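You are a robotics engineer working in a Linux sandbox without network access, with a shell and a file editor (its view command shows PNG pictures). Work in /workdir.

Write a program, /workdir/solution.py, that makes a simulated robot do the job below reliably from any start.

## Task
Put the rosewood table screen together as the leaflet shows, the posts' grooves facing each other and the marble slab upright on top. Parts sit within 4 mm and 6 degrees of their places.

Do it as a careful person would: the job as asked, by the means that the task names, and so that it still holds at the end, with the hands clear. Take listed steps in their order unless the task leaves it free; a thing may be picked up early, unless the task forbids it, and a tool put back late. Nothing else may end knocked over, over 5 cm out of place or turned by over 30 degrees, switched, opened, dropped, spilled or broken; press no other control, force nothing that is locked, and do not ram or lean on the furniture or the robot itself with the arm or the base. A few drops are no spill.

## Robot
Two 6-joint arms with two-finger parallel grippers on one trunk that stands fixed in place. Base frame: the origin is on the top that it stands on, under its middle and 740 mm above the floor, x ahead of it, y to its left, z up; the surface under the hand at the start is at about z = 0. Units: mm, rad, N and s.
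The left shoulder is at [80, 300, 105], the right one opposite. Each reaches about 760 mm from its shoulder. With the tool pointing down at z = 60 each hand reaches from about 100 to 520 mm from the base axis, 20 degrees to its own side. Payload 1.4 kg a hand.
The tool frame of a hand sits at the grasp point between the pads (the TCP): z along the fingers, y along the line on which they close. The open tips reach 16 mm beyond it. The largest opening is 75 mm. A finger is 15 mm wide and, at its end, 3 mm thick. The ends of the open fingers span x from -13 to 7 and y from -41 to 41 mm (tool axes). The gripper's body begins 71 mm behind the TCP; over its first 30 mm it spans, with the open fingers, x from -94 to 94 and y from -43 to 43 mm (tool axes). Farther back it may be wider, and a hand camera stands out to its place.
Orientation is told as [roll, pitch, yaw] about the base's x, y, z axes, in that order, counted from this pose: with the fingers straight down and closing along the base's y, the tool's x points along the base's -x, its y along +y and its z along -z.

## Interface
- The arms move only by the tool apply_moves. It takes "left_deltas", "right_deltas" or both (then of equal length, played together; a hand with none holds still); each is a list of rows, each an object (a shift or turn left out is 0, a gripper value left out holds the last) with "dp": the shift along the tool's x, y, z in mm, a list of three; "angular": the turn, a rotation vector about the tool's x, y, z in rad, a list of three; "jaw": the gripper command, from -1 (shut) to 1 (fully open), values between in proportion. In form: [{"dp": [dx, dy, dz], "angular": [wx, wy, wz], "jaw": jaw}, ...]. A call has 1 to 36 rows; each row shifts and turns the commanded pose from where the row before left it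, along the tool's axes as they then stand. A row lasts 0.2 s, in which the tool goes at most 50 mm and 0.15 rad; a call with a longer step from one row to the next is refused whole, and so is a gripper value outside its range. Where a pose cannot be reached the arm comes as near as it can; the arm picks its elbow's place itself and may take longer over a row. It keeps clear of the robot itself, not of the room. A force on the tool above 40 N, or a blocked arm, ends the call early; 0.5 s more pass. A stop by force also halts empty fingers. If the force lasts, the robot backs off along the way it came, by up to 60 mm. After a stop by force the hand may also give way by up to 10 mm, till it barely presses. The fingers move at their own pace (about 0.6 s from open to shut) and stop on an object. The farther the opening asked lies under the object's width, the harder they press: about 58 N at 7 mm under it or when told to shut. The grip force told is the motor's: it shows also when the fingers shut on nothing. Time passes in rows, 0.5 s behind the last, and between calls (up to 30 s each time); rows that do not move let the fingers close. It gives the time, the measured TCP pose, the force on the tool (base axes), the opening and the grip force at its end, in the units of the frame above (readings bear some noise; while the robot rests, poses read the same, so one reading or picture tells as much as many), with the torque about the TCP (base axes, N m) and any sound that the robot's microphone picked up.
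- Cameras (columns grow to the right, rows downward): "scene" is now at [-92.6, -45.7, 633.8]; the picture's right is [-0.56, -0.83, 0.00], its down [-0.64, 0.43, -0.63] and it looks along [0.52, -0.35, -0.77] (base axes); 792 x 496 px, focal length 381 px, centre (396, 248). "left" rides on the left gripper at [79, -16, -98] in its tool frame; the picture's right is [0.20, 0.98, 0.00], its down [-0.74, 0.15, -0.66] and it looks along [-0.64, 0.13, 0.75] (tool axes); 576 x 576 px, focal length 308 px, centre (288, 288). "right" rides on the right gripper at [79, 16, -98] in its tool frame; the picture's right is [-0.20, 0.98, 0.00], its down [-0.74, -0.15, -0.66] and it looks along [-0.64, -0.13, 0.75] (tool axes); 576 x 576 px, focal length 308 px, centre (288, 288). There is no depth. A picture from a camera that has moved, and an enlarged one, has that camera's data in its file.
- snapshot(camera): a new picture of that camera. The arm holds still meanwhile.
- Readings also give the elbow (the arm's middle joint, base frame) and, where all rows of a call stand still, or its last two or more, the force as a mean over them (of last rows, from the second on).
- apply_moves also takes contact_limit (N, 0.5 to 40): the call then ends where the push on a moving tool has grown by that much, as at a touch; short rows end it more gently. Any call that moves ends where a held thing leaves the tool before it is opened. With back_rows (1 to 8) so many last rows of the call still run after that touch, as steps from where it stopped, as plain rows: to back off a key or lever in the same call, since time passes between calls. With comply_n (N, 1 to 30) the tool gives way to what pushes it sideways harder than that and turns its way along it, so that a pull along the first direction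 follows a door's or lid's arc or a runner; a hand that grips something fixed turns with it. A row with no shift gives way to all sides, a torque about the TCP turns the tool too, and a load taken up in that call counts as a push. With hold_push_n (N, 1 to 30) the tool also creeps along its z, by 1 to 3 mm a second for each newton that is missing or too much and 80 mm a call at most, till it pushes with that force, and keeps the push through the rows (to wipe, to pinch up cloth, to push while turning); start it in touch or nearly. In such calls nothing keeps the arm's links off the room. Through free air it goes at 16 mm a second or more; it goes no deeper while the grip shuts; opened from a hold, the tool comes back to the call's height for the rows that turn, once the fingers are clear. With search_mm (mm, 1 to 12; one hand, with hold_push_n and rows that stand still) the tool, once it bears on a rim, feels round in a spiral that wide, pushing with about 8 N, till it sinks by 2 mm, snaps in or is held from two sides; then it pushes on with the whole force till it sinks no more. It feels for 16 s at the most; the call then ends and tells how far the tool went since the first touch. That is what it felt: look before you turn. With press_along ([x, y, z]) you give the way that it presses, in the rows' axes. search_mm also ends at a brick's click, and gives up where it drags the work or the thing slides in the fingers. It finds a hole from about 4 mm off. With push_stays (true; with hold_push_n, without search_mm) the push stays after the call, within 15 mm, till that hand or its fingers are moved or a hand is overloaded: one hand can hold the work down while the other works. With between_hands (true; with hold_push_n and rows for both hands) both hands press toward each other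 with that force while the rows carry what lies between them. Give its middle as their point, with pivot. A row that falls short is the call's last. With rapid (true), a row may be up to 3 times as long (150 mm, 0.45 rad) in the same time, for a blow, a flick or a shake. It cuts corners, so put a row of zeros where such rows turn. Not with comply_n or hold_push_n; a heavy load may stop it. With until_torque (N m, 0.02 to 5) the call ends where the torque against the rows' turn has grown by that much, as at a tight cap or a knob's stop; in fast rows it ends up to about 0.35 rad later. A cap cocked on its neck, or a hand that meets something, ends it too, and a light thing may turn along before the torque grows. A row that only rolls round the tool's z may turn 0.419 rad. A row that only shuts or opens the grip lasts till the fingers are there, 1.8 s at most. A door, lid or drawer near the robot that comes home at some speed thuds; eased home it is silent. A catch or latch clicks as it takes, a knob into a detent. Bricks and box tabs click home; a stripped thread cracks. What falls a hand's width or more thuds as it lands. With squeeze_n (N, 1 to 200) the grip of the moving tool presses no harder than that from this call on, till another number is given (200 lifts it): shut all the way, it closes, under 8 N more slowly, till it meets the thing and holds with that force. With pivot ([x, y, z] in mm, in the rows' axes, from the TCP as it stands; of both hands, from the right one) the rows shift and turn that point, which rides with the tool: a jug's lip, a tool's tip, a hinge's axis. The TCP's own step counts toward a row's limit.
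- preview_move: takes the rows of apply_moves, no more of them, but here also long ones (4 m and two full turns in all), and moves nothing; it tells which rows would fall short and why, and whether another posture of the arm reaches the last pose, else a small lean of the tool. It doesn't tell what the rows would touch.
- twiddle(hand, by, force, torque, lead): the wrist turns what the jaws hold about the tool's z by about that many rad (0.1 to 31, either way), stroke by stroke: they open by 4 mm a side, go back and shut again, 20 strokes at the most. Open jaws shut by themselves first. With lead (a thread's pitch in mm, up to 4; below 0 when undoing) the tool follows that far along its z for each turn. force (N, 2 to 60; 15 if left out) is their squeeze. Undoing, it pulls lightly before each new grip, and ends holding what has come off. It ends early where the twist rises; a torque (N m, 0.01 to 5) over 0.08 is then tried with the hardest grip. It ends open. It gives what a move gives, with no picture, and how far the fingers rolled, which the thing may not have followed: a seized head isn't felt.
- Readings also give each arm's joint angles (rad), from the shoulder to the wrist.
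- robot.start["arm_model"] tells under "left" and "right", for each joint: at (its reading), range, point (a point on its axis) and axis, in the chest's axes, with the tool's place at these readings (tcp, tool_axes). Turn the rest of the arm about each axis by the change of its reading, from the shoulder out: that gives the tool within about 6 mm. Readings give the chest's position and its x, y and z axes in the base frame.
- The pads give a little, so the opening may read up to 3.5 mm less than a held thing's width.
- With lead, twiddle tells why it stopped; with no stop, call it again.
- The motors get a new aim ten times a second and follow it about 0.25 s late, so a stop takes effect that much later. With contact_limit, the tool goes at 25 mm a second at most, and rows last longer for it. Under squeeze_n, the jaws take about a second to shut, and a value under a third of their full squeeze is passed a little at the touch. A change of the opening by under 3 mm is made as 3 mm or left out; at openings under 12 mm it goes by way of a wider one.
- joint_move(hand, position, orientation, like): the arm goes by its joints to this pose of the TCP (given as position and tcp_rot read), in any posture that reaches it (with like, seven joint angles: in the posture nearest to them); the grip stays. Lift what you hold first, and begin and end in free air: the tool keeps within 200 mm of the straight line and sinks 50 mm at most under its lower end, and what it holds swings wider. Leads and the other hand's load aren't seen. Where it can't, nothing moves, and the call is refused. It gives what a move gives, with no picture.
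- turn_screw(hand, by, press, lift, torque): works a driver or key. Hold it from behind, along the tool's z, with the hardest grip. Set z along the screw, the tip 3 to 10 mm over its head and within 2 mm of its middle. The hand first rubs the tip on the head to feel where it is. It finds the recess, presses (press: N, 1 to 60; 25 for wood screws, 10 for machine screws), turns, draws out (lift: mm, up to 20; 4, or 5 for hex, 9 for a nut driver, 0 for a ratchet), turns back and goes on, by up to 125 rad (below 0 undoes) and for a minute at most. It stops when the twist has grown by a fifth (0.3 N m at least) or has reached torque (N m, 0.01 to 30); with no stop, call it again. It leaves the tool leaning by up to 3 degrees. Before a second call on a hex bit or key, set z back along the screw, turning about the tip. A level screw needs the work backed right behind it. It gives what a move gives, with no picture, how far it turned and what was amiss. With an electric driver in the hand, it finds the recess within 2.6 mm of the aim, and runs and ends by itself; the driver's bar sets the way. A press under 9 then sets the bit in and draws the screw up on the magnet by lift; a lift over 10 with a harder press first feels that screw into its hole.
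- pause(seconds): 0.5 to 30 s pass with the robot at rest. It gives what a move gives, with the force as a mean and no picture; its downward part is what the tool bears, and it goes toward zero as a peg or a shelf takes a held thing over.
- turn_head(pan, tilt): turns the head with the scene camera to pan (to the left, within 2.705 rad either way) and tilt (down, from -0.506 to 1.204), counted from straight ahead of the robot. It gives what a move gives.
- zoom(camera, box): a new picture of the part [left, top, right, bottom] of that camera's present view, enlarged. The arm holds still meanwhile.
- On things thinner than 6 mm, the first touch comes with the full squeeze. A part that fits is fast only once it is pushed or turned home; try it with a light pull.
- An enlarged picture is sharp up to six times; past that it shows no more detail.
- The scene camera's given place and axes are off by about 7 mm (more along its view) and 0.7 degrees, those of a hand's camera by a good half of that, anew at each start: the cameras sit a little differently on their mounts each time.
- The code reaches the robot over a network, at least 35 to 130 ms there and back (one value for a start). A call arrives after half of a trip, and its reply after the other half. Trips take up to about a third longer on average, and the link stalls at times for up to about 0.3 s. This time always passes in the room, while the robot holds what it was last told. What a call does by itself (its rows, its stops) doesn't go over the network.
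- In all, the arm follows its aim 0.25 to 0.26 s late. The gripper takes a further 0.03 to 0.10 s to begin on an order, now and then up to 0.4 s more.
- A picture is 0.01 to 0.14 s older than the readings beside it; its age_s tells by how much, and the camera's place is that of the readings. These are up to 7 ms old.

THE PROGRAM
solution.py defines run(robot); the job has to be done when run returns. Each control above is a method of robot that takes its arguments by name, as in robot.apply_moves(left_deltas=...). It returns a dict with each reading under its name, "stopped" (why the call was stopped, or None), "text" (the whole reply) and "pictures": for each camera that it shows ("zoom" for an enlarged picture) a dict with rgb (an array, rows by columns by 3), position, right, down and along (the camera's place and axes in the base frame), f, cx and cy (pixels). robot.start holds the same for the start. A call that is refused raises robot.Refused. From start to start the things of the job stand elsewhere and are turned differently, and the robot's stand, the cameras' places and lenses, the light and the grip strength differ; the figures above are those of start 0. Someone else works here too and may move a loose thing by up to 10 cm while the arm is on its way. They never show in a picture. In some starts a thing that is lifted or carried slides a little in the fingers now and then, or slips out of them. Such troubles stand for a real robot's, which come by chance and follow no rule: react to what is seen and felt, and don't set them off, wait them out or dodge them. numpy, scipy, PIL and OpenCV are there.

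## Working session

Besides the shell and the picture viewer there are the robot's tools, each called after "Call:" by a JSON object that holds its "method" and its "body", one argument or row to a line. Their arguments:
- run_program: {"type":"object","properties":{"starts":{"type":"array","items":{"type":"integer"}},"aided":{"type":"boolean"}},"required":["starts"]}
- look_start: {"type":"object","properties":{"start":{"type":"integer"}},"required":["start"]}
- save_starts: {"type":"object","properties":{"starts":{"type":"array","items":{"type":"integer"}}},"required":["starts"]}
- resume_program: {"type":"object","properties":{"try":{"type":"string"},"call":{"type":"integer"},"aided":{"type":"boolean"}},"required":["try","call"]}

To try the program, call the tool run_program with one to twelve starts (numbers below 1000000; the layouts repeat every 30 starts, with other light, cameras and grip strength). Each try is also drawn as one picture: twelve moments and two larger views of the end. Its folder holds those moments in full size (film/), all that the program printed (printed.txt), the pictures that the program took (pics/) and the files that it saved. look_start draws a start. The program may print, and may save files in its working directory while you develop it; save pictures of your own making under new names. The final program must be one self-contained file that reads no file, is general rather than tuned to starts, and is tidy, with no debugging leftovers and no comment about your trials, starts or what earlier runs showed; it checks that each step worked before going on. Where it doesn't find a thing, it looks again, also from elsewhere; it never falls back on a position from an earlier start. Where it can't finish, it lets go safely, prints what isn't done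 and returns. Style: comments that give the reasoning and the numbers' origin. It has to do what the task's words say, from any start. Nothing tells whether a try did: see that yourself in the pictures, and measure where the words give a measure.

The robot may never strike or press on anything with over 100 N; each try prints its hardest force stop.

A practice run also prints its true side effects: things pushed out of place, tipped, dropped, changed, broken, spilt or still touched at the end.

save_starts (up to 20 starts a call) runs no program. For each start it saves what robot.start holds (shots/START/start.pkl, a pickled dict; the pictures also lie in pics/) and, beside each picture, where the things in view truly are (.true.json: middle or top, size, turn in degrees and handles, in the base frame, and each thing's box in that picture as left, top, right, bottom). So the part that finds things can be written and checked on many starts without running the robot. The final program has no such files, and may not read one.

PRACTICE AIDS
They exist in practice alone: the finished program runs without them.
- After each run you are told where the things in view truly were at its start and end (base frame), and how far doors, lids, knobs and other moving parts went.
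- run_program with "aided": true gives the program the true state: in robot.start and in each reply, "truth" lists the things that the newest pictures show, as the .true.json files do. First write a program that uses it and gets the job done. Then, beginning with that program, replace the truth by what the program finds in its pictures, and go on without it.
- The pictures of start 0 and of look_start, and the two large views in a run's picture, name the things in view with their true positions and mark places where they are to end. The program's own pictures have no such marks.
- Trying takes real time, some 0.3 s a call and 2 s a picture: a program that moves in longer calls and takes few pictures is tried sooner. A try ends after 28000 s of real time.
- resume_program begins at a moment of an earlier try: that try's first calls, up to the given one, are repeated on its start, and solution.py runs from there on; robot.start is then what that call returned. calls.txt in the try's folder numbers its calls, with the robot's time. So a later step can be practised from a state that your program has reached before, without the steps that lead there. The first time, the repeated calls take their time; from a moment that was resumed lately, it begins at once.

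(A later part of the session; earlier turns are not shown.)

```bash
cd /workdir; wc -l src/*.py; cat src/j_job.py
```

```text
   226 src/a_geometry.py
   121 src/b_parts.py
   147 src/c_body.py
   185 src/d_belief.py
   340 src/e_vision.py
   109 src/f_grasps.py
   579 src/g_plan.py
   171 src/h_arm.py
   312 src/i_eyes.py
   543 src/j_job.py
  2733 total
# ---------------------------------------------------------------------------------------------
# The job
# ---------------------------------------------------------------------------------------------

PRACTICE_VIEWS = 6
PUSH = 2.5             # N; enough to overcome the joints' friction and slide down a chamfer
# Where a part that has landed on a rim is tried, and how widely it is rubbed there: (x, y, radius).
# A chamfer catches it from 1.5 mm off.  For a bar, x is the way that frees it from a post's top.
PEG_TRIES = ((0, 0, 1.6), (0, 0, 2.4), (0, 0, 3.2), (-3.5, 0, 2.4), (1.5, 3.5, 2.4), (1.5, -3.5, 2.4),
             (-2.5, 4.5, 2.4), (-2.5, -4.5, 2.4), (4.5, 0, 2.4), (-6.5, 0, 2.4))
BAR_TRIES = ((0, 0, 3), (2, 0, 3), (2, 2.5, 3), (2, -2.5, 3), (4.5, 0, 4), (3, 5, 3), (3, -5, 3), (7, 0, 5), (10, 0, 5))
# A bar has under 1 mm of play lengthwise, so it goes in one end first: slanted, and moved aside.
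# That leaves 2 mm either way before the shoulder lands on the post or the tenon misses the groove.
SLANT, ASIDE = 3.5 * DEG, 1.1
SPLAYED = 6.0          # mm between the posts' tops; a tenon beside its groove adds 9 or more
LEAN = spread([0.15, 0.15, 0.05], np.array([0.7, 0.7, 1.2]))    # of a post in its mortise
# Of the 4 mm and 6 degrees that the task allows, the rest is for the error of measuring.
SEATED, TRUE, SQUARE = 3.5, 2.5, 4.5 * DEG    # the slab is set true twice before less will do
MOST_STEPS, MOST_TROUBLES = 45, 12

# A place for a part: its pose in the parent's frame, how far above that it is let go, and the
# ways from there into free air for the laden hand and for the open one.
Spot = namedtuple('Spot', 'parent pose drop laden_way open_way')
# A stretch of the way down: poses of the hand, the leading point in the tool frame, how far that
# point may be left above its goal, and the (shift, sways) to be tried if it is left higher.
# A shift that has helped is kept, until a stage begins `afresh`.
Stage = namedtuple('Stage', 'way point allowed tries afresh', defaults=[False])


class Job:
    def __init__(self, robot):
        self.robot, self.belief = robot, Belief()
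        self.arms = {side: Arm(robot, self.belief, side) for side in SIDES}
        self.eyes = Eyes(robot, self.belief, self.arms)
        self.room = self.working = None
        self.practised, self.failed = set(), []
        self.steps = self.stand_moves = self.truings = self.troubles = 0

    # ----- Getting about

    def space(self, side):
        return self.room.space(side, bodies_of(self.belief.scene()))

    def skin(self, side):
        """The hand as it is now, with what it holds."""
        held = [apply(self.belief.local[name], shape_of(name).skin) for name in self.belief.family(side)[1:]]
        return np.vstack([hand_skin(side, round(self.arms[side].opening())), *held])

    def go(self, side, q):
        for _ in range(3):
            if self.arms[side].travel(self.space(side), q, self.skin(side), (ROOMY, 12.0, 6.0)):
                return
            self.arms[side].rear()
        raise Trouble(f'the {side} arm finds no free way')

    def use(self, side):
        """Only one arm is out at a time."""
        if self.working not in (None, side):
            self.go(self.working, self.room.parked[self.working])
        self.working = side

    def wake(self):
        """Draw both arms in, out of the head camera's way."""
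        parked, reach = {}, []
        for side, arm in self.arms.items():
            start = arm.joints()
            parked[side] = np.r_[start[0], PARKED[1:]]
            reach += [apply(pose, body.corners) for q in (start, parked[side])
                      for body, pose in NOMINAL[side].bodies(q, WIDEST)]
            # Up first: the hand may start right behind the slab.
            arm.swing([start - [0, 0.3, 0, 0, 0, 0], parked[side]])
            self.eyes.mount(side)
        self.room = Room(self.belief, parked, np.vstack(reach))

    def withdraw(self):
        """From wherever the working arm is: set down what it holds, back out and draw it in."""
        if self.working is None:
            return
        side, belief = self.working, self.belief
        arm = self.arms[side]
        for name in belief.family(side)[1:]:
            if arm.opening() > 3.0:
                self.set_down(arm)
            self.eyes.forget(name)
        belief.load[side] = NO_LOAD
        if arm.squeezing:
            arm.set_opening(min(arm.opening() + 12, WIDEST))
        self.back_out(arm)
        self.use(None)

    def set_down(self, arm):
        """Lower the hand until it or its load meets something: straight down, or else by the shoulder."""
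        space, skin, drops = self.space(arm.side), self.skin(arm.side), np.arange(0, 400, 2.0)
        plumb = space.arm.joints(shift(z=-drops) @ arm.pose())
        for way in (plumb, arm.joints() + np.outer(drops / 400, [0, 1, 0, 0, 0, 0])):
            way = way[:(slack(way) > 0).argmin() or None]
            free = space.clear(apply(space.arm.tool(way), skin), 0.5)
            if not free.all():
                return arm.follow(way[:free.argmin() + 1:2])

    def back_out(self, arm):
        space, skin = self.space(arm.side), self.skin(arm.side)
        for _ in range(4):
            if space.clear(apply(arm.pose(), skin), ROOMY):
                return
            way = space.way_out(arm.pose(), skin)
            if way is not None:
                return arm.line(along(way, arm.pose()), 5.0)
            arm.rear()

    # ----- Finding things

    def take_stock(self):
        """Check what is known and find what is missing: with the head's camera, then with a hand's."""
        self.eyes.review()
        self.eyes.survey()
        if 'stand' in self.belief.parent or 'holder' in self.belief.parent:
            self.room.widen(self.belief.scene())
            self.look_round()
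        if self.eyes.lacking():
            raise Trouble(f"not found: {', '.join(self.eyes.lacking())}")
        self.room.widen(self.belief.scene())
        self.use(None)
        for side, arm in self.arms.items():
            if (q := self.room.farther_out(side)) is not self.room.parked[side]:
                self.room.parked[side] = q
                arm.swing([q])
        if self.top_bar():
            self.inspect()

    def look_round(self):
        """Look into the head camera's blind spots, beginning where a thing was last, or near the others."""
        table = np.mgrid[0:600:30, -630:631:30, 5:6].reshape(3, -1).T.astype(float)
        table = table[inside(self.room.limits, table)]
        known = self.belief.pose('stand' if 'stand' in self.belief.parent else 'holder')[:3, 3]
        worth = 0.1 + self.eyes.hidden(table)
        for _ in range(6):
            if not self.eyes.lacking():
                return
            last = self.eyes.last_seen.get(kind_of(self.eyes.lacking()[0]))
            middle, reach = (known, 200) if last is None else (last, 70)
            near, options = np.exp(-np.linalg.norm(table - middle, axis=1) / reach), []
            for side in SIDES:
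                q = self.free_postures(side)
                options.append((side, q, self.eyes.in_sight(side, q, table) @ (near * worth)))
            if side := self.peek(options):
                worth[self.eyes.in_sight(side, self.arms[side].joints()[None], table)[0]] *= 0.25

    def free_postures(self, side):
        """Random postures with the hand pointing down and so clear that the arm's errors do not matter."""
        random, space, found = np.random.default_rng(self.troubles), self.space(side), []
        for _ in range(15):
            q = random.uniform(JOINT_LOW + 0.2, JOINT_HIGH - 0.2, (10000, 6))
            tools = NOMINAL[side].tool(q)
            q = q[(tools[:, 2, 2] < -0.4) & (np.abs(tools[:, 2, 3] - 180) < 80)
                  & (np.abs(NOMINAL[side].joints(tools) - q).max(1) < 1e-6)]
            found.append(q[space.fits(q, hand_skin(side, WIDEST)[::9], 45.0)])
        return np.vstack(found)

    def peek(self, options):
        """Look from the best posture that can be got to, of (side, postures, merits); tells the side."""
        for side, postures, merits in sorted(options, key=lambda option: -option[2].max(initial=-np.inf)):
            self.use(side)
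            space, skin = self.space(side), hand_skin(side, WIDEST)
            if any(self.arms[side].travel(space, q, skin, (35.0, ROOMY)) for q in postures[np.argsort(-merits)[:20]]):
                self.eyes.glance(side)
                return side
        return None

    def practise(self, side):
        """Look at the stand or the holder from very different postures, to learn the arm's errors."""
        q = self.free_postures(side)
        marks = np.array([self.belief.pose(name)[:3, 3] + 20 * UP for name in ('stand', 'holder')])
        q = q[self.eyes.in_sight(side, q, marks).any(1)]
        chosen = [WORKING_POSTURE]
        for _ in range(min(PRACTICE_VIEWS, len(q))):
            chosen.append(q[np.min([np.linalg.norm(q - other, axis=1) for other in chosen], 0).argmax()])
        del chosen[0]
        while chosen:
            here = self.arms[side].joints()
            nearest = chosen.pop(np.argmin([np.linalg.norm(here - other) for other in chosen]))
            self.peek([(side, q, -np.linalg.norm(q - nearest, axis=1))])
        self.practised.add(side)

    def must_see(self, side, names, extras=()):
        """Look with the hand's camera; what is not there, nor for the head's camera, is lost."""
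        seen = self.eyes.look(side, [*extras, *names])
        for name in names:
            if seen[name] is False or seen[name] is None and self.belief.parent[name] is None:
                if not self.eyes.look('scene', [name])[name] and seen[name] is False:
                    if self.belief.parent[name] != side:
                        self.eyes.forget(name)
                    raise Trouble(f'the {name} is not where it was')

    # ----- Handling

    def grip(self, move, spot):
        name, side, grasp = move[:3]
        arm, belief = self.arms[side], self.belief
        names = [spot.parent, name] if spot.parent else [name]
        on_part, way = inverse(belief.pose(name)) @ move.hand, spot.open_way

        def hand(back=0.0):
            return shift(*back * unit(way[0])) @ belief.pose(name) @ on_part

        arm.set_opening(grasp.opening)
        self.go(side, arm.joints_for(along(way, hand())[-1]))
        self.must_see(side, names)
        arm.line([*along(way, hand())[-2::-1], hand(22.0)], 10.0)
        self.must_see(side, names)
        arm.settle(hand(RUN_UP), way[0], 1.2)
        arm.line(hand())
        if np.linalg.norm(arm.miss(hand())) > 2.0:
            arm.learn(hand())
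            arm.line(hand())
            if np.linalg.norm(arm.miss(hand())) > 6.0:
                raise Trouble(f'the hand does not get to the {name}')
        arm.set_opening(0.0)
        if not holds(arm, grasp):
            raise Trouble(f'the grip on the {name} is {arm.opening():.0f} mm wide')
        belief.hand_over(name, side, grasp.pose)

    def lift(self, move, spot):
        """Take the held part straight up out of the spot, and on into free air."""
        name, side = move[:2]
        arm, belief = self.arms[side], self.belief
        belief.load[side] = WEIGHTS[kind_of(name)], belief.local[name][:3] @ [*shape_of(name).centre, 1]
        entry = entry_of(name, belief.pose(spot.parent) @ spot.pose, spot.parent == 'stand')
        start, way = arm.pose(), belief.pose(name)[:3, Z] if spot.parent == 'holder' else UP    # it may lean there
        lifted = shift(*way * (max(entry[2, 3] - belief.pose(name)[2, 3], 0) + 3)) @ start
        arm.line([start, lifted])
        if spot.parent == 'stand' and any(self.eyes.has_risen(camera, 'stand') for camera in (side, 'scene')):
            arm.line(start)
            self.let_go(move, spot)
            raise Trouble(f'the {name} sticks in the stand')
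        arm.line(along(spot.laden_way, lifted), 8.0)
        self.must_see(side, [name])

    def rub(self, arm, hand, point, hop, sways):
        """Rub a part that has stopped short, with a light push straight down.

        The `sways` are three twists about the point, in the base's axes; the first two go round
        in an ellipse.  Friction would hold the part back, so it gets to a new place by a `hop`.
        """
        here = shift(z=-arm.miss(hand, point)[2]) @ hand
        if hop:
            arm.line([shift(z=6) @ arm.pose(), shift(z=6) @ here, here])
        angles, middle = np.linspace(0, 3 * np.pi, 16), shift(*here[:3] @ [*point, 1])
        ease = np.minimum(1, np.minimum(angles, angles[::-1]) / 1.5)
        motions = (ease * [np.cos(angles), np.sin(angles), np.sin(angles * 5 / 3)]).T @ sways
        arm.line([middle @ twist(motion) @ inverse(middle) @ here for motion in motions], CREEP, PUSH, point)

    def lower(self, arm, stages):
        """Creep down through the stages, until the part stops short and no try helps."""
        aside = np.eye(4)
        for way, point, allowed, tries, afresh in stages:
            first = aside = np.eye(4) if afresh else aside
            arm.line(aside @ way)
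            tries, least = list(tries), -arm.miss(aside @ way[-1], point)[2]
            while (short := -arm.miss(aside @ way[-1], point)[2]) > allowed:
                if short < least - 2:    # it has begun to sink
                    least = short
                    arm.line(aside @ way[-1])
                elif tries:
                    step, sways = tries.pop(0)
                    aside = shift(*step) @ first
                    self.rub(arm, aside @ way[-1], point, step.any(), sways)
                else:
                    return

    def way_down(self, name, spot):
        """The hand's pose over a spot and the stages from there, as things are now believed to be."""
        belief, depth = self.belief, depth_of(name, spot)
        goal, held = belief.pose(spot.parent) @ spot.pose, belief.local[name]
        hand, (lengthwise, across, _) = goal @ inverse(held), goal[:3, :3].T
        foot = apply(inverse(hand), np.r_[goal[:2, 3], apply(goal, shape_of(name).corners)[:, 2].min()][None])[0]
        over, none = shift(z=depth + HOVER) @ hand, np.zeros(3)
        if spot.parent is None:
            if kind_of(name) == 'bracket':
                # Its weight is near the straight edge.  Let go with a lean of 6 degrees that way it
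                # falls, but so it does on the rebound from a lean of 1 degree the other way.
                hand = goal @ turn(Y, 2 * DEG) @ inverse(held)
            return shift(z=HOVER) @ hand, descent(hand, foot, 0.0)
        if spot.parent == 'holder' or name not in BARS:
            tries = [(x * lengthwise + y * across, radius * np.diag([1, 1, 0, 0, 0, 1.3 * DEG])[[0, 1, 5]])
                     for x, y, radius in PEG_TRIES]
            mouth = Stage([shift(z=depth - 5.5) @ hand], foot, 3.0, tries)
            return over, [mouth, *descent(hand, foot, depth - 5.5, tries[:3])]
        # The posts may lean a little, so the bar is lined up with the mouths of their grooves.
        ends = apply(inverse(spot.pose), self.post_tops())[:, :2]
        span = ends[0] - ends[1]
        mouths = goal @ shift(*ends.mean(0), depth) @ turn(Z, np.arctan(span[1] / span[0]))
        near = np.sign(inverse(held)[0, 0])    # the end on the camera's side goes first
        aside, rise = near * (ASIDE + max(GROOVE_X - abs(span[0]) / 2, 0)), TENON_X * SLANT
        over, first, home, second = (mouths @ shift(x, 0, z) @ turn(Y, near * SLANT) @ inverse(held) for x, z in (
            (-aside, rise + HOVER), (-aside, rise - 5), (aside, rise - 5), (aside, -rise - 5)))
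        stages = [Stage(way, held[:3] @ [end * TENON_X, 0, 0, 1], 2.8,
                        [(y * across - x * end * lengthwise, np.outer([0, radius, 0], [*across, *none]))
                         for x, y, radius in BAR_TRIES]) for way, end in (([first], near), ([home, second], -near))]
        # In the grooves it can only bind, like a drawer; then it is rocked.
        rocks = [(none, size * np.array([[*across, *none], [*none, *across * DEG], [*none, *lengthwise * DEG / 2]]))
                 for size in (2.0, 3.0, 4.0)]
        # An end that has missed its groove just pushes the post aside; swept across, it snaps in.
        sweep = np.linspace(0, 2 * np.pi, 13)
        stages.append(Stage(mouths @ shift(0, 3.5 * np.sin(sweep), -9 - 1.5 * sweep) @ inverse(held), foot, 5.0, rocks))
        down = descent(shift(z=spot.drop) @ hand, foot, depth - 18 - spot.drop, rocks)
        return over, [*stages, down[0]._replace(afresh=True), *down[1:]]

    def posts(self):
        return [name for name in self.belief.family('stand') if kind_of(name) == 'post']

    def top_bar(self):
        """The bar that was put in last, in a list; an empty list if there is none."""
        return [name for name in BARS if self.belief.parent.get(name) == 'stand'][-1:]

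    def post_tops(self):
        """The floors of the grooves at their mouths, in the stand's frame."""
        return np.array([self.belief.local[post][:3] @ [POST_X - GROOVE_X, 0, POST_LENGTH, 1] for post in self.posts()])

    def splayed(self):
        return np.abs(self.post_tops()[:, X]).sum() > 2 * GROOVE_X + SPLAYED

    def unsettle(self, bars=()):
        """Whatever has touched the posts may have tipped or righted them, and shifted the bars."""
        for seat, name in self.progress()[0].items():
            if name in self.posts():
                self.belief.put(name, 'stand', SEATS[seat], LEAN)
            elif name in bars:
                pose = min(SEATS[seat] @ BOTH_WAYS, key=lambda pose: gap(pose, self.belief.local[name])[1])
                self.belief.put(name, 'stand', pose, self.eyes.freedoms(name)[0])

    def inspect(self):
        """Measure the posts and the top bar from the broad side; the head may see them only end on."""
        names, stand, options = [*self.posts(), *self.top_bar()], self.belief.pose('stand'), []
        marks = apply(stand, box((-POST_X, POST_X), [0], (FOOT_TOP, POST_LENGTH)))
        self.unsettle(names)
        for side in sorted(self.practised):
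            q = self.free_postures(side)
            q = q[self.eyes.in_sight(side, q, marks).all(1)]
            cameras = NOMINAL[side].tool(q) @ self.eyes.mounts[side]
            options.append((side, q, np.abs(unit(cameras[:, :3, 3] - marks.mean(0)) @ stand[:3, Y])))
        if side := self.peek(options):
            self.eyes.look(side, names)
        self.use(None)
        self.eyes.look('scene', ['stand', *names])

    def put(self, move, spot):
        """Carry the held part to a spot and let it down; tells whether it went home."""
        name, side = move[:2]
        arm, belief = self.arms[side], self.belief
        names = [name, spot.parent] if spot.parent else [name]
        posts = self.posts() if spot.parent == 'stand' and kind_of(name) in BARS else []
        if posts:
            self.unsettle()
            self.eyes.look('scene', [*posts, 'stand'])

        def entry():
            pose = entry_of(name, belief.pose(spot.parent) @ spot.pose, spot.parent == 'stand')
            return pose @ inverse(belief.local[name])

        def line_up():
            over, stages = self.way_down(name, spot)
            arm.settle(over, UP, 1.0 if spot.parent else 2.0, stages[0].point)

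        self.go(side, arm.joints_for(along(spot.laden_way, entry())[-1]))
        self.must_see(side, names, posts)
        arm.line([*along(spot.laden_way, entry())[-2::-1], shift(z=6) @ entry()], 8.0)
        if spot.parent or kind_of(name) == 'bracket':
            self.must_see(side, names, posts)
            line_up()
            # The hand's camera judges distance along its view poorly; the head's looks across it.
            self.eyes.look('scene', names)
        self.must_see(side, names, posts)
        line_up()
        self.lower(arm, self.way_down(name, spot)[1])
        # Once it is well in, it is let go even if it binds: it sinks by itself, or can be pressed later.
        height = (belief.pose(name) - belief.pose(spot.parent) @ spot.pose)[2, 3]
        return height < max(depth_of(name, spot) - (14.0 if posts else 7.5), 4.0)

    def let_go(self, move, spot):
        name, side, grasp = move[:3]
        arm, belief = self.arms[side], self.belief
        belief.load[side], end = NO_LOAD, arm.pose()
        arm.line(end)    # takes the push off
        belief.put(name, spot.parent, spot.pose, spread(0.2, 0.2))
        belief.loosen(name, 0.1 * self.eyes.freedoms(name)[0])
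        arm.set_opening(grasp.opening)
        arm.line(shift(*20 * unit(spot.open_way[0])) @ end)
        arm.line(along(spot.open_way, end), 8.0)
        self.must_see(side, [spot.parent, name] if spot.parent else [name])

    def carry(self, move, source, target):
        """Take the held part to the target; if it will not go in, back to where it came from."""
        arm, at = self.arms[move.side], source
        for spot in (target, target, source):
            try:
                if at:
                    self.lift(move, at)
                else:
                    self.back_out(arm)
                at = None
                if spot.parent in (None, *self.belief.parent):
                    at = spot
                    if self.put(move, spot):
                        break
                    print(f'The {move.name} does not go home.')
            except Trouble as trouble:
                if not holds(arm, move.grasp):
                    raise
                print(f'Trouble: {trouble}.')
                at = None
        else:
            raise Trouble(f'the {move.name} can be put nowhere')
        self.let_go(move, spot)
        if spot is source:
            raise Trouble(f'the {move.name} had to be put back')

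    def true_up(self, move, target):
        """Slide the slab over its seat, which takes rail and posts along, and press it down."""
        self.truings += 1
        stages = self.way_down('slab', target)[1]
        self.arms[move.side].line(stages[-1].way)
        self.lower(self.arms[move.side], [stages[-1]._replace(tries=stages[2].tries)])
        self.let_go(move, target)

    def drag(self, move, target):
        """Slide the stand with its parts to the target."""
        arm, belief = self.arms[move.side], self.belief
        start = belief.pose('stand')
        way = np.concatenate([start[None], straight(start, target.pose, 20, 0.1)]) @ inverse(belief.local['stand'])
        try:
            arm.line(np.concatenate([shift(z=1) @ way, way[-1:]]), 6.0)
        finally:
            pose = belief.pose('stand')
            pose = shift(*pose[:2, 3]) @ turn(Z, np.arctan2(pose[1, 0], pose[0, 0]))
            belief.put('stand', None, pose, on_table('stand', pose, 4, 3))
        self.let_go(move, target._replace(pose=pose))

    # ----- The whole

    def progress(self):
        """Which part stands in which seat, and which of these seats are done."""
        standing, filled, parts = {}, set(), self.belief.family('stand')[1:]
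        for name in parts:
            pose, kind = self.belief.local[name], kind_of(name)
            seat = min((seat for seat in SEATS if kind_of(seat) == kind), key=lambda seat: gap(SEATS[seat], pose)[0])
            standing[seat] = name
            middle, near = shift(*shape_of(name).centre), TRUE if kind == 'slab' and self.truings < 2 else SEATED
            home = any(np.less(gap(SEATS[seat] @ symmetry @ middle, pose @ middle), (near, SQUARE)).all()
                       for symmetry in SYMMETRIES[kind])
            # A panel or rail that stands a little high is pressed down by the next bar.
            if name in self.top_bar():
                home = (home or name != 'slab' and pose[2, 3] < SEATS[seat][2, 3] + 12) and not self.splayed()
            elif kind != 'bracket' and self.top_bar():
                home = True    # the top bar cannot be home without them being so
            if home:
                filled.add(seat)
        return standing, filled

    def undone(self):
        return [seat for seat in SEATS if seat not in self.progress()[1]]

    def step(self):
        """Plan the next move from what is believed now and make it; tells the seat that it was for."""
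        belief, (standing, filled) = self.belief, self.progress()
        self.steps += 1
        move = Planner(self.room, belief.scene(), standing, filled, self.failed).next_move(self.stand_moves < 4)
        if move is None:
            for name in self.eyes.on_table():    # one of them may have been taken for another
                if kind_of(name) in ORDER:
                    self.eyes.forget(name)
            raise Trouble('no way is found to go on')
        self.use(move.side)
        if move.side not in self.practised:
            return self.practise(move.side)
        origin, parent = belief.parent[move.name], 'stand' if move.seat else None
        source = Spot(origin, inverse(belief.pose(origin)) @ move.hand @ inverse(move.grasp.pose), 0, *move.ways[1::-1])
        target = Spot(parent, inverse(belief.pose(parent)) @ move.goal, move.drop, *move.ways[2:])
        self.stand_moves += move.name == 'stand'
        # A grasp that has led to trouble costs more the next time, and so do those like it.
        self.failed.append((move.name, move.side, move.grasp))
        self.grip(move, source)
        if move.name == 'stand' and standing:
            self.drag(move, target)
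        elif move.name == 'slab' and origin == 'stand' and not self.splayed():
            self.true_up(move, target)
        else:
            self.carry(move, source, target)
        self.failed.pop()
        # The groove of a fallen post may have been out of sight; now it shows at the top.
        if move.seat and kind_of(move.name) == 'post' and 'post' in self.eyes.fallen:
            self.eyes.forget(move.name)
        return move.seat

    def work(self):
        """Step by step; after each bar and after any trouble, draw back and see how things stand."""
        while self.troubles < MOST_TROUBLES:
            try:
                self.withdraw()
                self.take_stock()
                if not self.undone() or self.steps >= MOST_STEPS:
                    return
                while self.undone() and not self.eyes.lacking() and self.steps < MOST_STEPS:
                    if self.step() in BARS:
                        break
            except (Trouble, self.robot.Refused) as trouble:
                self.troubles += 1
                print(f'Trouble: {trouble}.')


def along(way, pose):
    """The pose moved to each corner of a way."""
    return shift(*way.T) @ pose


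def depth_of(name, spot):
    """How far a part goes into a spot."""
    return {None: 0.0, 'holder': SLOT_DEPTH, 'stand': TRAVEL.get(kind_of(name))}[spot.parent]


def descent(hand, point, height, tries=()):
    """Stages from this height down to a pose of the hand, and a little beyond.

    The arm is so soft that an aim even a whole stage below a touch presses with under 10 N.
    """
    heights = np.linspace(height, -2.5, int(max(height + 2.5, 0) / 15) + 2)[1:]
    return [Stage([shift(z=z) @ hand], point, 5.0, tries) for z in heights]


def holds(arm, grasp):
    """The pads give by up to 3.5 mm."""
    return -3.5 < arm.opening() - grasp.width < 2.0


def run(robot):
    job = Job(robot)
    try:
        job.wake()
        job.work()
        job.withdraw()
    except Trouble as trouble:
        print(f'Trouble: {trouble}.')
    print(f"Not done: {', '.join(job.undone())}." if job.undone() else 'The screen is put together.')
```

```bash
cd /workdir; cat src/i_eyes.py; cat dev/t9.py
```

```text
# ---------------------------------------------------------------------------------------------
# Looking
# ---------------------------------------------------------------------------------------------

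# Share of a model's edges that a fit finds: 0.4 to 0.85 if it is true, by the light; at most 0.33
# after a wide search in a wrong place, and under 0.2 on the bare table.
FOUND, STILL_THERE = 0.45, 0.27
LIKELY = {'leaflet': 0.15, 'post': 0.62, 'rail': 0.62}    # colour scores worth a closer look; else 0.5
HEAD_TILT = 0.887      # shows the table from the robot's foot to the leaflet
THINGS = ('holder', 'leaflet1', 'leaflet2', 'stand', 'post1', 'post2', 'rail', *SLOTS)


def node_of(camera):
    return f'{camera} camera'


def verdict(fit):
    """Whether a thing is there by this fit: True, False, or None if too little of it shows."""
    if fit is None or fit.shown < 0.12 and fit.support < 0.6:
        return None
    return True if fit.support > STILL_THERE else False if fit.shown > 0.3 else None


class Eyes:
    def __init__(self, robot, belief, arms):
        self.robot, self.belief, self.arms = robot, belief, arms
        self.lenses = {camera: View(node_of(camera), picture) for camera, picture in robot.start['pictures'].items()}
        self.mounts = {}
        self.contents = {'holder': SLOTS}    # what stands in the things that are yet to be found
        self.fallen = set()                  # kinds of which a part may lie any way up
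        self.last_seen = {}                  # where the thing of each kind was that has gone last
        # The mounts are off by some 7 mm and 0.7 degrees, the hands' by half of that; most along the view.
        belief.put('head', None, camera_pose(robot.start['pictures']['scene']), spread(0.3, 0.03))
        belief.put(node_of('scene'), 'head', np.eye(4), spread([4, 4, 8], 0.5))

    def mount(self, side):
        """Learn where a resting hand's camera is said to sit."""
        picture = self.robot.snapshot(camera=side)['pictures'][side]
        self.mounts[side] = inverse(NOMINAL[side].tool(self.belief.joints[side])) @ camera_pose(picture)
        self.belief.put(node_of(side), side, self.mounts[side], spread([2.5, 2.5, 5], 0.3))

    def view(self, camera, window=None):
        if window is None:
            picture = self.robot.snapshot(camera=camera)['pictures'][camera]
        else:
            picture = self.robot.zoom(camera=camera, box=window)['pictures']['zoom']
        if camera in SIDES:
            joints = NOMINAL[camera].joints(camera_pose(picture) @ inverse(self.mounts[camera]))
            if np.isfinite(joints).all():
                self.arms[camera].note_joints(joints, self.belief.opening[camera])
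        return View(node_of(camera), picture, window and self.lenses[camera].grey)

    def turn_head(self, pan, tilt=HEAD_TILT):
        self.robot.turn_head(pan=float(pan), tilt=float(tilt))
        picture = self.robot.snapshot(camera='scene')['pictures']['scene']
        self.belief.put('head', None, camera_pose(picture), spread(0.3, 0.03))
        return View(node_of('scene'), picture)

    def close_up(self, camera, points, margin):
        """An enlarged view of these points of the base frame, with some mm round them."""
        lens = self.lenses[camera]
        seen = apply(inverse(self.belief.pose(lens.camera)), points)
        if camera == 'scene' and not lens.covers(seen, 25).all():
            x, y, z = points.mean(0) - self.belief.pose('head')[:3, 3]
            self.turn_head(np.arctan2(y, x), min(np.arctan2(-z, np.hypot(x, y)), 1.2))
            seen = apply(inverse(self.belief.pose(lens.camera)), points)
        pixels, border = lens.project(seen), margin * lens.focal / np.maximum(seen[:, 2:], 50)
        low, high = np.clip([(pixels - border).min(0), (pixels + border).max(0)], 0, lens.size)
        share = max(((high - low) / lens.size).max(), 1 / 5)
        if share > 0.9:
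            return self.view(camera)
        low = np.clip((low + high - share * lens.size) / 2, 0, (1 - share) * lens.size)
        return self.view(camera, np.r_[low, low + share * lens.size].round().tolist())

    def corners(self, names):
        return np.vstack([apply(self.belief.pose(name), shape_of(name).corners) for name in names])

    def freedoms(self, name):
        """Covariances of how a thing may have moved, when it has: the likely way first."""
        parent, pose = self.belief.parent[name], self.belief.local[name]
        if parent is None:
            return [on_table(name, pose, 10, 6)]
        if parent in SIDES:
            # Between the pads it slides downward, and hardly turns.  Seen edge on, it would fit
            # many a wrong pose if it were given more freedom.
            down = np.r_[unit(self.belief.pose(parent)[2, :3] * [1, 0, 1]), 0, 0, 0]
            slides = spread([0.8, 0.3, 0.8], np.array([0.5, 1.5, 0.5])) + 7 ** 2 * np.outer(down, down)
            return [adjoint(inverse(pose)) @ cov @ adjoint(inverse(pose)).T
                    for cov in (slides, spread([5, 0.3, 5], np.array([0.5, 4, 0.5])))]
        if parent == 'holder':    # its slots are wide enough to lean in
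            return [spread([0.7, 0.8, 0.4], np.array([6, 1.5, 1.5])), spread([2, 2, 5], np.array([10, 4, 3]))]
        if name in BARS:    # they can push the posts aside, or bind
            return [spread([2.5, 1.2, height], np.array([1.2, 0.7, 0.7])) for height in (0.7, 15)]
        splay = [spread(0.3, np.array([0.6, 3.0, 0.5]))] * (kind_of(name) == 'post')
        return [spread([0.6, 0.8, 3], 1.5), *splay, spread([0.6, 0.8, 6], 1.5)]

    def around(self, eye):
        """The bodies other than the camera's own housing."""
        return [(owner, body, pose) for owner, body, pose in self.belief.bodies()
                if not body.holds(apply(inverse(pose), eye[None, :3, 3]), 3.0)[0]]

    def model(self, view, name):
        """The thing with all that stands in it, and whatever may hide them in this view."""
        belief, family = self.belief, self.belief.family(name)
        members = [(shape_of(member), np.eye(4) if member == name else belief.local[member]) for member in family]
        eye = belief.pose(view.camera)
        others = [(body, inverse(eye) @ pose, 8.0 if owner in SIDES and node_of(owner) != view.camera else 1.0)
                  for owner, body, pose in self.around(eye) if owner not in family]
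        return members, others

    def fit(self, view, name, slack_cov=0.0):
        members, others = self.model(view, name)
        expected = self.belief.relative(view.camera, name)[0]
        return fit_model(view, members, expected, self.belief.doubt(view.camera, name) + slack_cov, others)

    def recognise(self, view, name):
        """Correct the belief by this view of a thing.  True, False, or None if too little shows."""
        if name == 'slab' and node_of(self.belief.parent[name]) == view.camera:
            if slide := slide_of(view, SHAPES[name], self.belief.relative(view.camera, name)[0]):
                self.belief.local[name] = self.belief.local[name] @ shift(z=-slide)
                self.belief.loosen(name, spread([1, 0.2, 1.5], 0.3))
        freedoms = self.freedoms(name)
        self.belief.loosen(name, 0.04 ** 2 * freedoms[0])
        fit, taken = self.fit(view, name), 0.0
        least = STILL_THERE if self.belief.parent[name] in SIDES else FOUND    # the grip tells that it is there
        for freedom in freedoms:
            moved = fit and self.fit(view, name, freedom)
            if moved and moved.shown > 0.12 and moved.support > least and outdoes(view, moved, fit):
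                fit, taken = moved, freedom
        self.belief.loosen(name, taken)
        if verdict(fit):
            self.belief.observe(view.camera, name, fit.pose, fit.information)
        return verdict(fit)

    def view_of(self, camera, names):
        doubt = max(np.sqrt(self.belief.doubt(node_of(camera), name).diagonal()[:3].max()) for name in names)
        points = self.corners([member for name in names for member in self.belief.family(name)])
        return self.close_up(camera, points, 14 + 2.5 * doubt)

    def look(self, camera, names):
        """Look at the things in one picture; tells for each whether it was there."""
        view = self.view_of(camera, names)
        return {name: self.recognise(view, name) for name in names}

    def has_risen(self, camera, name):
        """Whether a thing that should lie on the table is seen to have been pulled up."""
        view = self.close_up(camera, self.corners([name]), 40)
        down, up = self.fit(view, name), self.fit(view, name, spread([1.5, 1.5, 15], np.array([3, 3, 1])))
        return bool(down and up and outdoes(view, up, down) and (self.belief.pose(view.camera) @ up.pose)[2, 3] > 7)

    def forget(self, name):
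        if self.belief.parent[name] is not None or kind_of(name) == 'bracket':
            self.fallen.add(kind_of(name))
        self.last_seen[kind_of(name)] = self.corners([name]).mean(0) * [1, 1, 0]
        self.contents[name] = {member: self.belief.local[member] for member in self.belief.family(name)[1:]}
        self.belief.drop(name)

    def on_table(self):
        return [name for name in self.belief.things() if self.belief.parent[name] is None and kind_of(name) != 'leaflet']

    def review(self):
        """Look again at all that is known, and forget what has gone."""
        for name in self.on_table():
            view = self.view_of('scene', [name])
            if self.recognise(view, name) is False:
                self.forget(name)
                continue
            # Parts that stand in it are partly hidden: good enough to count them, not to measure them.
            for member in self.belief.family(name)[1:]:
                if verdict(self.fit(view, member)) is False and self.recognise(view, member) is False:
                    self.forget(member)

    def missing(self, kind=None):
        """The things to be looked for; what stands in a missing thing will be found with it."""
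        elsewhere = [member for name, members in self.contents.items() if name not in self.belief.parent
                     for member in members]
        return [name for name in THINGS if kind in (None, kind_of(name))
                and name not in self.belief.parent and name not in elsewhere]

    def lacking(self):
        """A leaflet is only an obstacle, and one that the head cannot see is out of the way."""
        return [name for name in self.missing() if kind_of(name) != 'leaflet']

    def suppose(self, name, parent, pose):
        self.belief.put(name, parent, pose, spread(0.1, 0.1))
        self.belief.loosen(name, self.freedoms(name)[-1])
        for member, place in self.contents.get(name, {}).items():
            self.belief.put(member, name, place, spread([0.7, 0.7, 0.3], 0.8))

    def credit(self, view, name, fit):
        """How strongly edges and colours speak for a fit; 0 if they leave doubt."""
        members, others = self.model(view, name)
        others = [(shape, fit.pose @ place) for shape, place in members[1:]] + [other[:2] for other in others]
        # A true fit matches by 0.7 or more.  A leaflet is printed all over, so there only the edges tell.
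        match = 0.85 if kind_of(name) == 'leaflet' else colour_match(view, shape_of(name), fit.pose, others)
        if fit.support + 0.4 * (match - 0.7) < FOUND or match < 0.6:
            return 0.0
        # Each edge that is found speaks for a model, and each that is missing against it.
        # A post that is taken end for end has nearly as many, but its match is 0.1 lower.
        return (fit.support - STILL_THERE) * fit.edges.weights.sum() + 200 * match

    def identify(self, camera, guesses):
        """Enlarge the place of these guesses (kind, parent, pose) and take the one that fits best.

        Returns the thing's name and its distance from the guess, or None.
        """
        belief = self.belief
        points = [apply(belief.pose(parent) @ pose, SHAPES[kind].corners) for kind, parent, pose in guesses]
        view, trials = self.close_up(camera, np.vstack(points), 30), []
        for kind, parent, pose in guesses:
            for name in self.missing(kind)[:1]:
                self.suppose(name, parent, pose)
                fit = self.fit(view, name)
                if fit and fit.shown > 0.35 and (credit := self.credit(view, name, fit)):
                    off = (belief.pose(view.camera) @ fit.pose - belief.pose(name))[:3] @ [*SHAPES[kind].centre, 1]
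                    if parent is None or off[2] > -6:    # it cannot be lower than its seat
                        trials.append((credit, fit, np.linalg.norm(off), name, parent, pose))
                belief.drop(name)
        if not trials:
            return None
        _, fit, distance, name, *place = max(trials, key=lambda trial: trial[0])
        self.suppose(name, *place)
        belief.observe(view.camera, name, fit.pose, fit.information)
        return name, distance

    def try_usual_places(self, camera):
        """A part that has slipped away may well be in its slot or in its seat."""
        for parent, places in (('holder', SLOTS), ('stand', SEATS)):
            for seat, pose in places.items():
                kind = kind_of(seat)
                taken = any(gap(pose, self.belief.local[name])[0] < 10 for name in self.belief.family(parent)[1:])
                if parent in self.belief.parent and kind in self.fallen and self.missing(kind) and not taken:
                    poses = pose @ turn(Z, np.arange(4 if kind == 'post' else 1) * 90 * DEG)
                    self.identify(camera, [(kind, parent, turned) for turned in poses])

    def survey(self):
        """Search the whole table with the head's camera."""
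        if not self.lacking():
            return
        shots = [(self.turn_head(pan), self.belief.pose('head')) for pan in (0.35, -0.7)]
        for kind in dict.fromkeys(map(kind_of, THINGS)):
            for view, head in shots:
                self.comb('scene', view, head @ self.belief.local[view.camera], kind)
        self.try_usual_places('scene')

    def glance(self, side):
        """Take in all that a hand's camera sees."""
        view = self.view(side)
        for name in self.on_table():
            self.recognise(view, name)
        for kind in dict.fromkeys(map(kind_of, self.lacking())):
            self.comb(side, view, self.belief.pose(view.camera), kind)

    def in_sight(self, side, q, points):
        """For each posture, which points the hand's camera would see well."""
        cameras = self.belief.linkage(side).tool(q) @ self.mounts[side]
        rays = points - cameras[:, None, :3, 3]
        seen, distance = rays @ cameras[:, :3, :3], np.linalg.norm(rays, axis=2)
        # The fingers cover the lower half of the picture.
        return (self.lenses[side].covers(seen, 110) & (seen[..., 1] < 0)
                & (distance < 420) & (rays[..., 2] < -0.55 * distance))

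    def hidden(self, points):
        """Which of the points the head's camera cannot see."""
        eye = self.belief.pose(node_of('scene'))[:3, 3]
        hidden = np.zeros(len(points), bool)
        for _, body, pose in self.belief.bodies():
            hidden |= body.hides(apply(inverse(pose), eye[None])[0], apply(inverse(pose), points), 5.0)
            hidden &= ~body.holds(apply(inverse(pose), points), 5.0)
        return hidden

    def comb(self, camera, view, eye, kind):
        """Try the likeliest places for a missing kind of thing in one view."""
        if not self.missing(kind):
            return
        covered = silhouettes(view, eye, [piece[1:] for piece in self.around(eye)], 1)
        found = [place for rest in self.rests(kind) for place in search(view, eye, covered, kind, rest)]
        found = [(score, pose, apply(pose, SHAPES[kind].centre[None])) for score, pose in found
                 if score > LIKELY.get(kind, 0.5)]
        tried = []
        # A thing that has fallen or been moved is seldom over 100 mm from where it was.
        for _, pose, centre in sorted(found, key=lambda place: max(
                np.linalg.norm(place[2] - self.last_seen.get(kind, place[2])) - 100, 0) / 300 - place[0]):
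            if not self.missing(kind) or len(tried) > 2:
                break
            taken = any(shape_of(name).holds(apply(inverse(at), centre), 12.0)[0]
                        for name, at in self.belief.scene().items())
            if not taken and all(np.linalg.norm(centre - other) > 15 for other in tried):
                tried.append(centre)
                name, distance = self.identify(camera, self.look_alikes(kind, pose)) or (None, 0.0)
                # A fit that has come a long way may have stopped short of the truth, or seen only one end.
                if distance > 18 and kind != 'leaflet':
                    guesses = self.look_alikes(kind_of(name), self.belief.pose(name))
                    self.belief.drop(name)
                    self.identify(camera, guesses)

    def rests(self, kind):
        return RESTS.get(kind, [])[:None if kind in self.fallen else 1]

    def look_alikes(self, kind, pose):
        """Guesses that show much the same patch of colour."""
        centre = shift(*(pose @ [*SHAPES[kind].centre, 1])[:2])
        if kind in ('holder', 'stand'):
            return [(kind, None, centre @ end @ inverse(centre) @ pose) for end in BOTH_WAYS]
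        if kind not in ('post', 'rail'):
            return [(kind, None, pose)]
        length = pose[:3, Z if kind == 'post' else X]
        lying = centre @ turn(Z, np.arctan2(length[1], length[0]))
        return [('rail', None, lying)] + [('post', None, lying @ end @ rest)
                                          for rest in self.rests('post') for end in BOTH_WAYS]


# offline: plan, then how broad-side a view each arm has of the finished frame; and can each bar be taken out again
import sys,t5
from core import *
import pickle
for s in map(int,sys.argv[1:]):
    pl=t5.play(s); room=pl.room; sc=dict(pl.scene); stand=sc['stand']; sc['slab']=stand@SEATS['slab']
    r=pickle.load(open(f'/workdir/shots/{s}/start.pkl','rb'))
    class R: start=r
    job=Job(R); job.room=room; job.space=lambda side: room.space(side,bodies_of(sc)); out=[]
    for side in SIDES:
        job.eyes.mounts[side]=inverse(NOMINAL[side].tool(job.belief.joints[side]))@camera_pose(r['pictures'][side])
        marks = apply(stand, box((-POST_X, POST_X), [0], (FOOT_TOP, POST_LENGTH)))
        q=job.free_postures(side); q=q[job.eyes.in_sight(side,q,marks).all(1)]
        c=NOMINAL[side].tool(q)@job.eyes.mounts[side]; b=np.abs(unit(c[:,:3,3]-marks.mean(0))@stand[:3,Y]); out.append(f'{side[0]} {len(q)} {b.max(initial=0):.2f}')
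    P0,_=t5.world(s)
    for k,(bar,up) in enumerate((('panel',16),('rail',0),('slab',0))):
        s2={**sc,**{b:P0[b] for b in BARS[k+1:]},bar:stand@shift(z=up)@SEATS[bar]}
        if k==0 and np.linalg.norm(P0['rail'][:2,3]-stand[:2,3])<170: del s2['rail']
        st={se:n for se,n in pl.standing.items() if se not in BARS[k+1:]}; st[bar]=bar
        m=Planner(room,s2,st,set(st)-{bar},[]).part_move(); out.append(m and t5.desc(m))
    print('   ->',s,out,flush=True)
```

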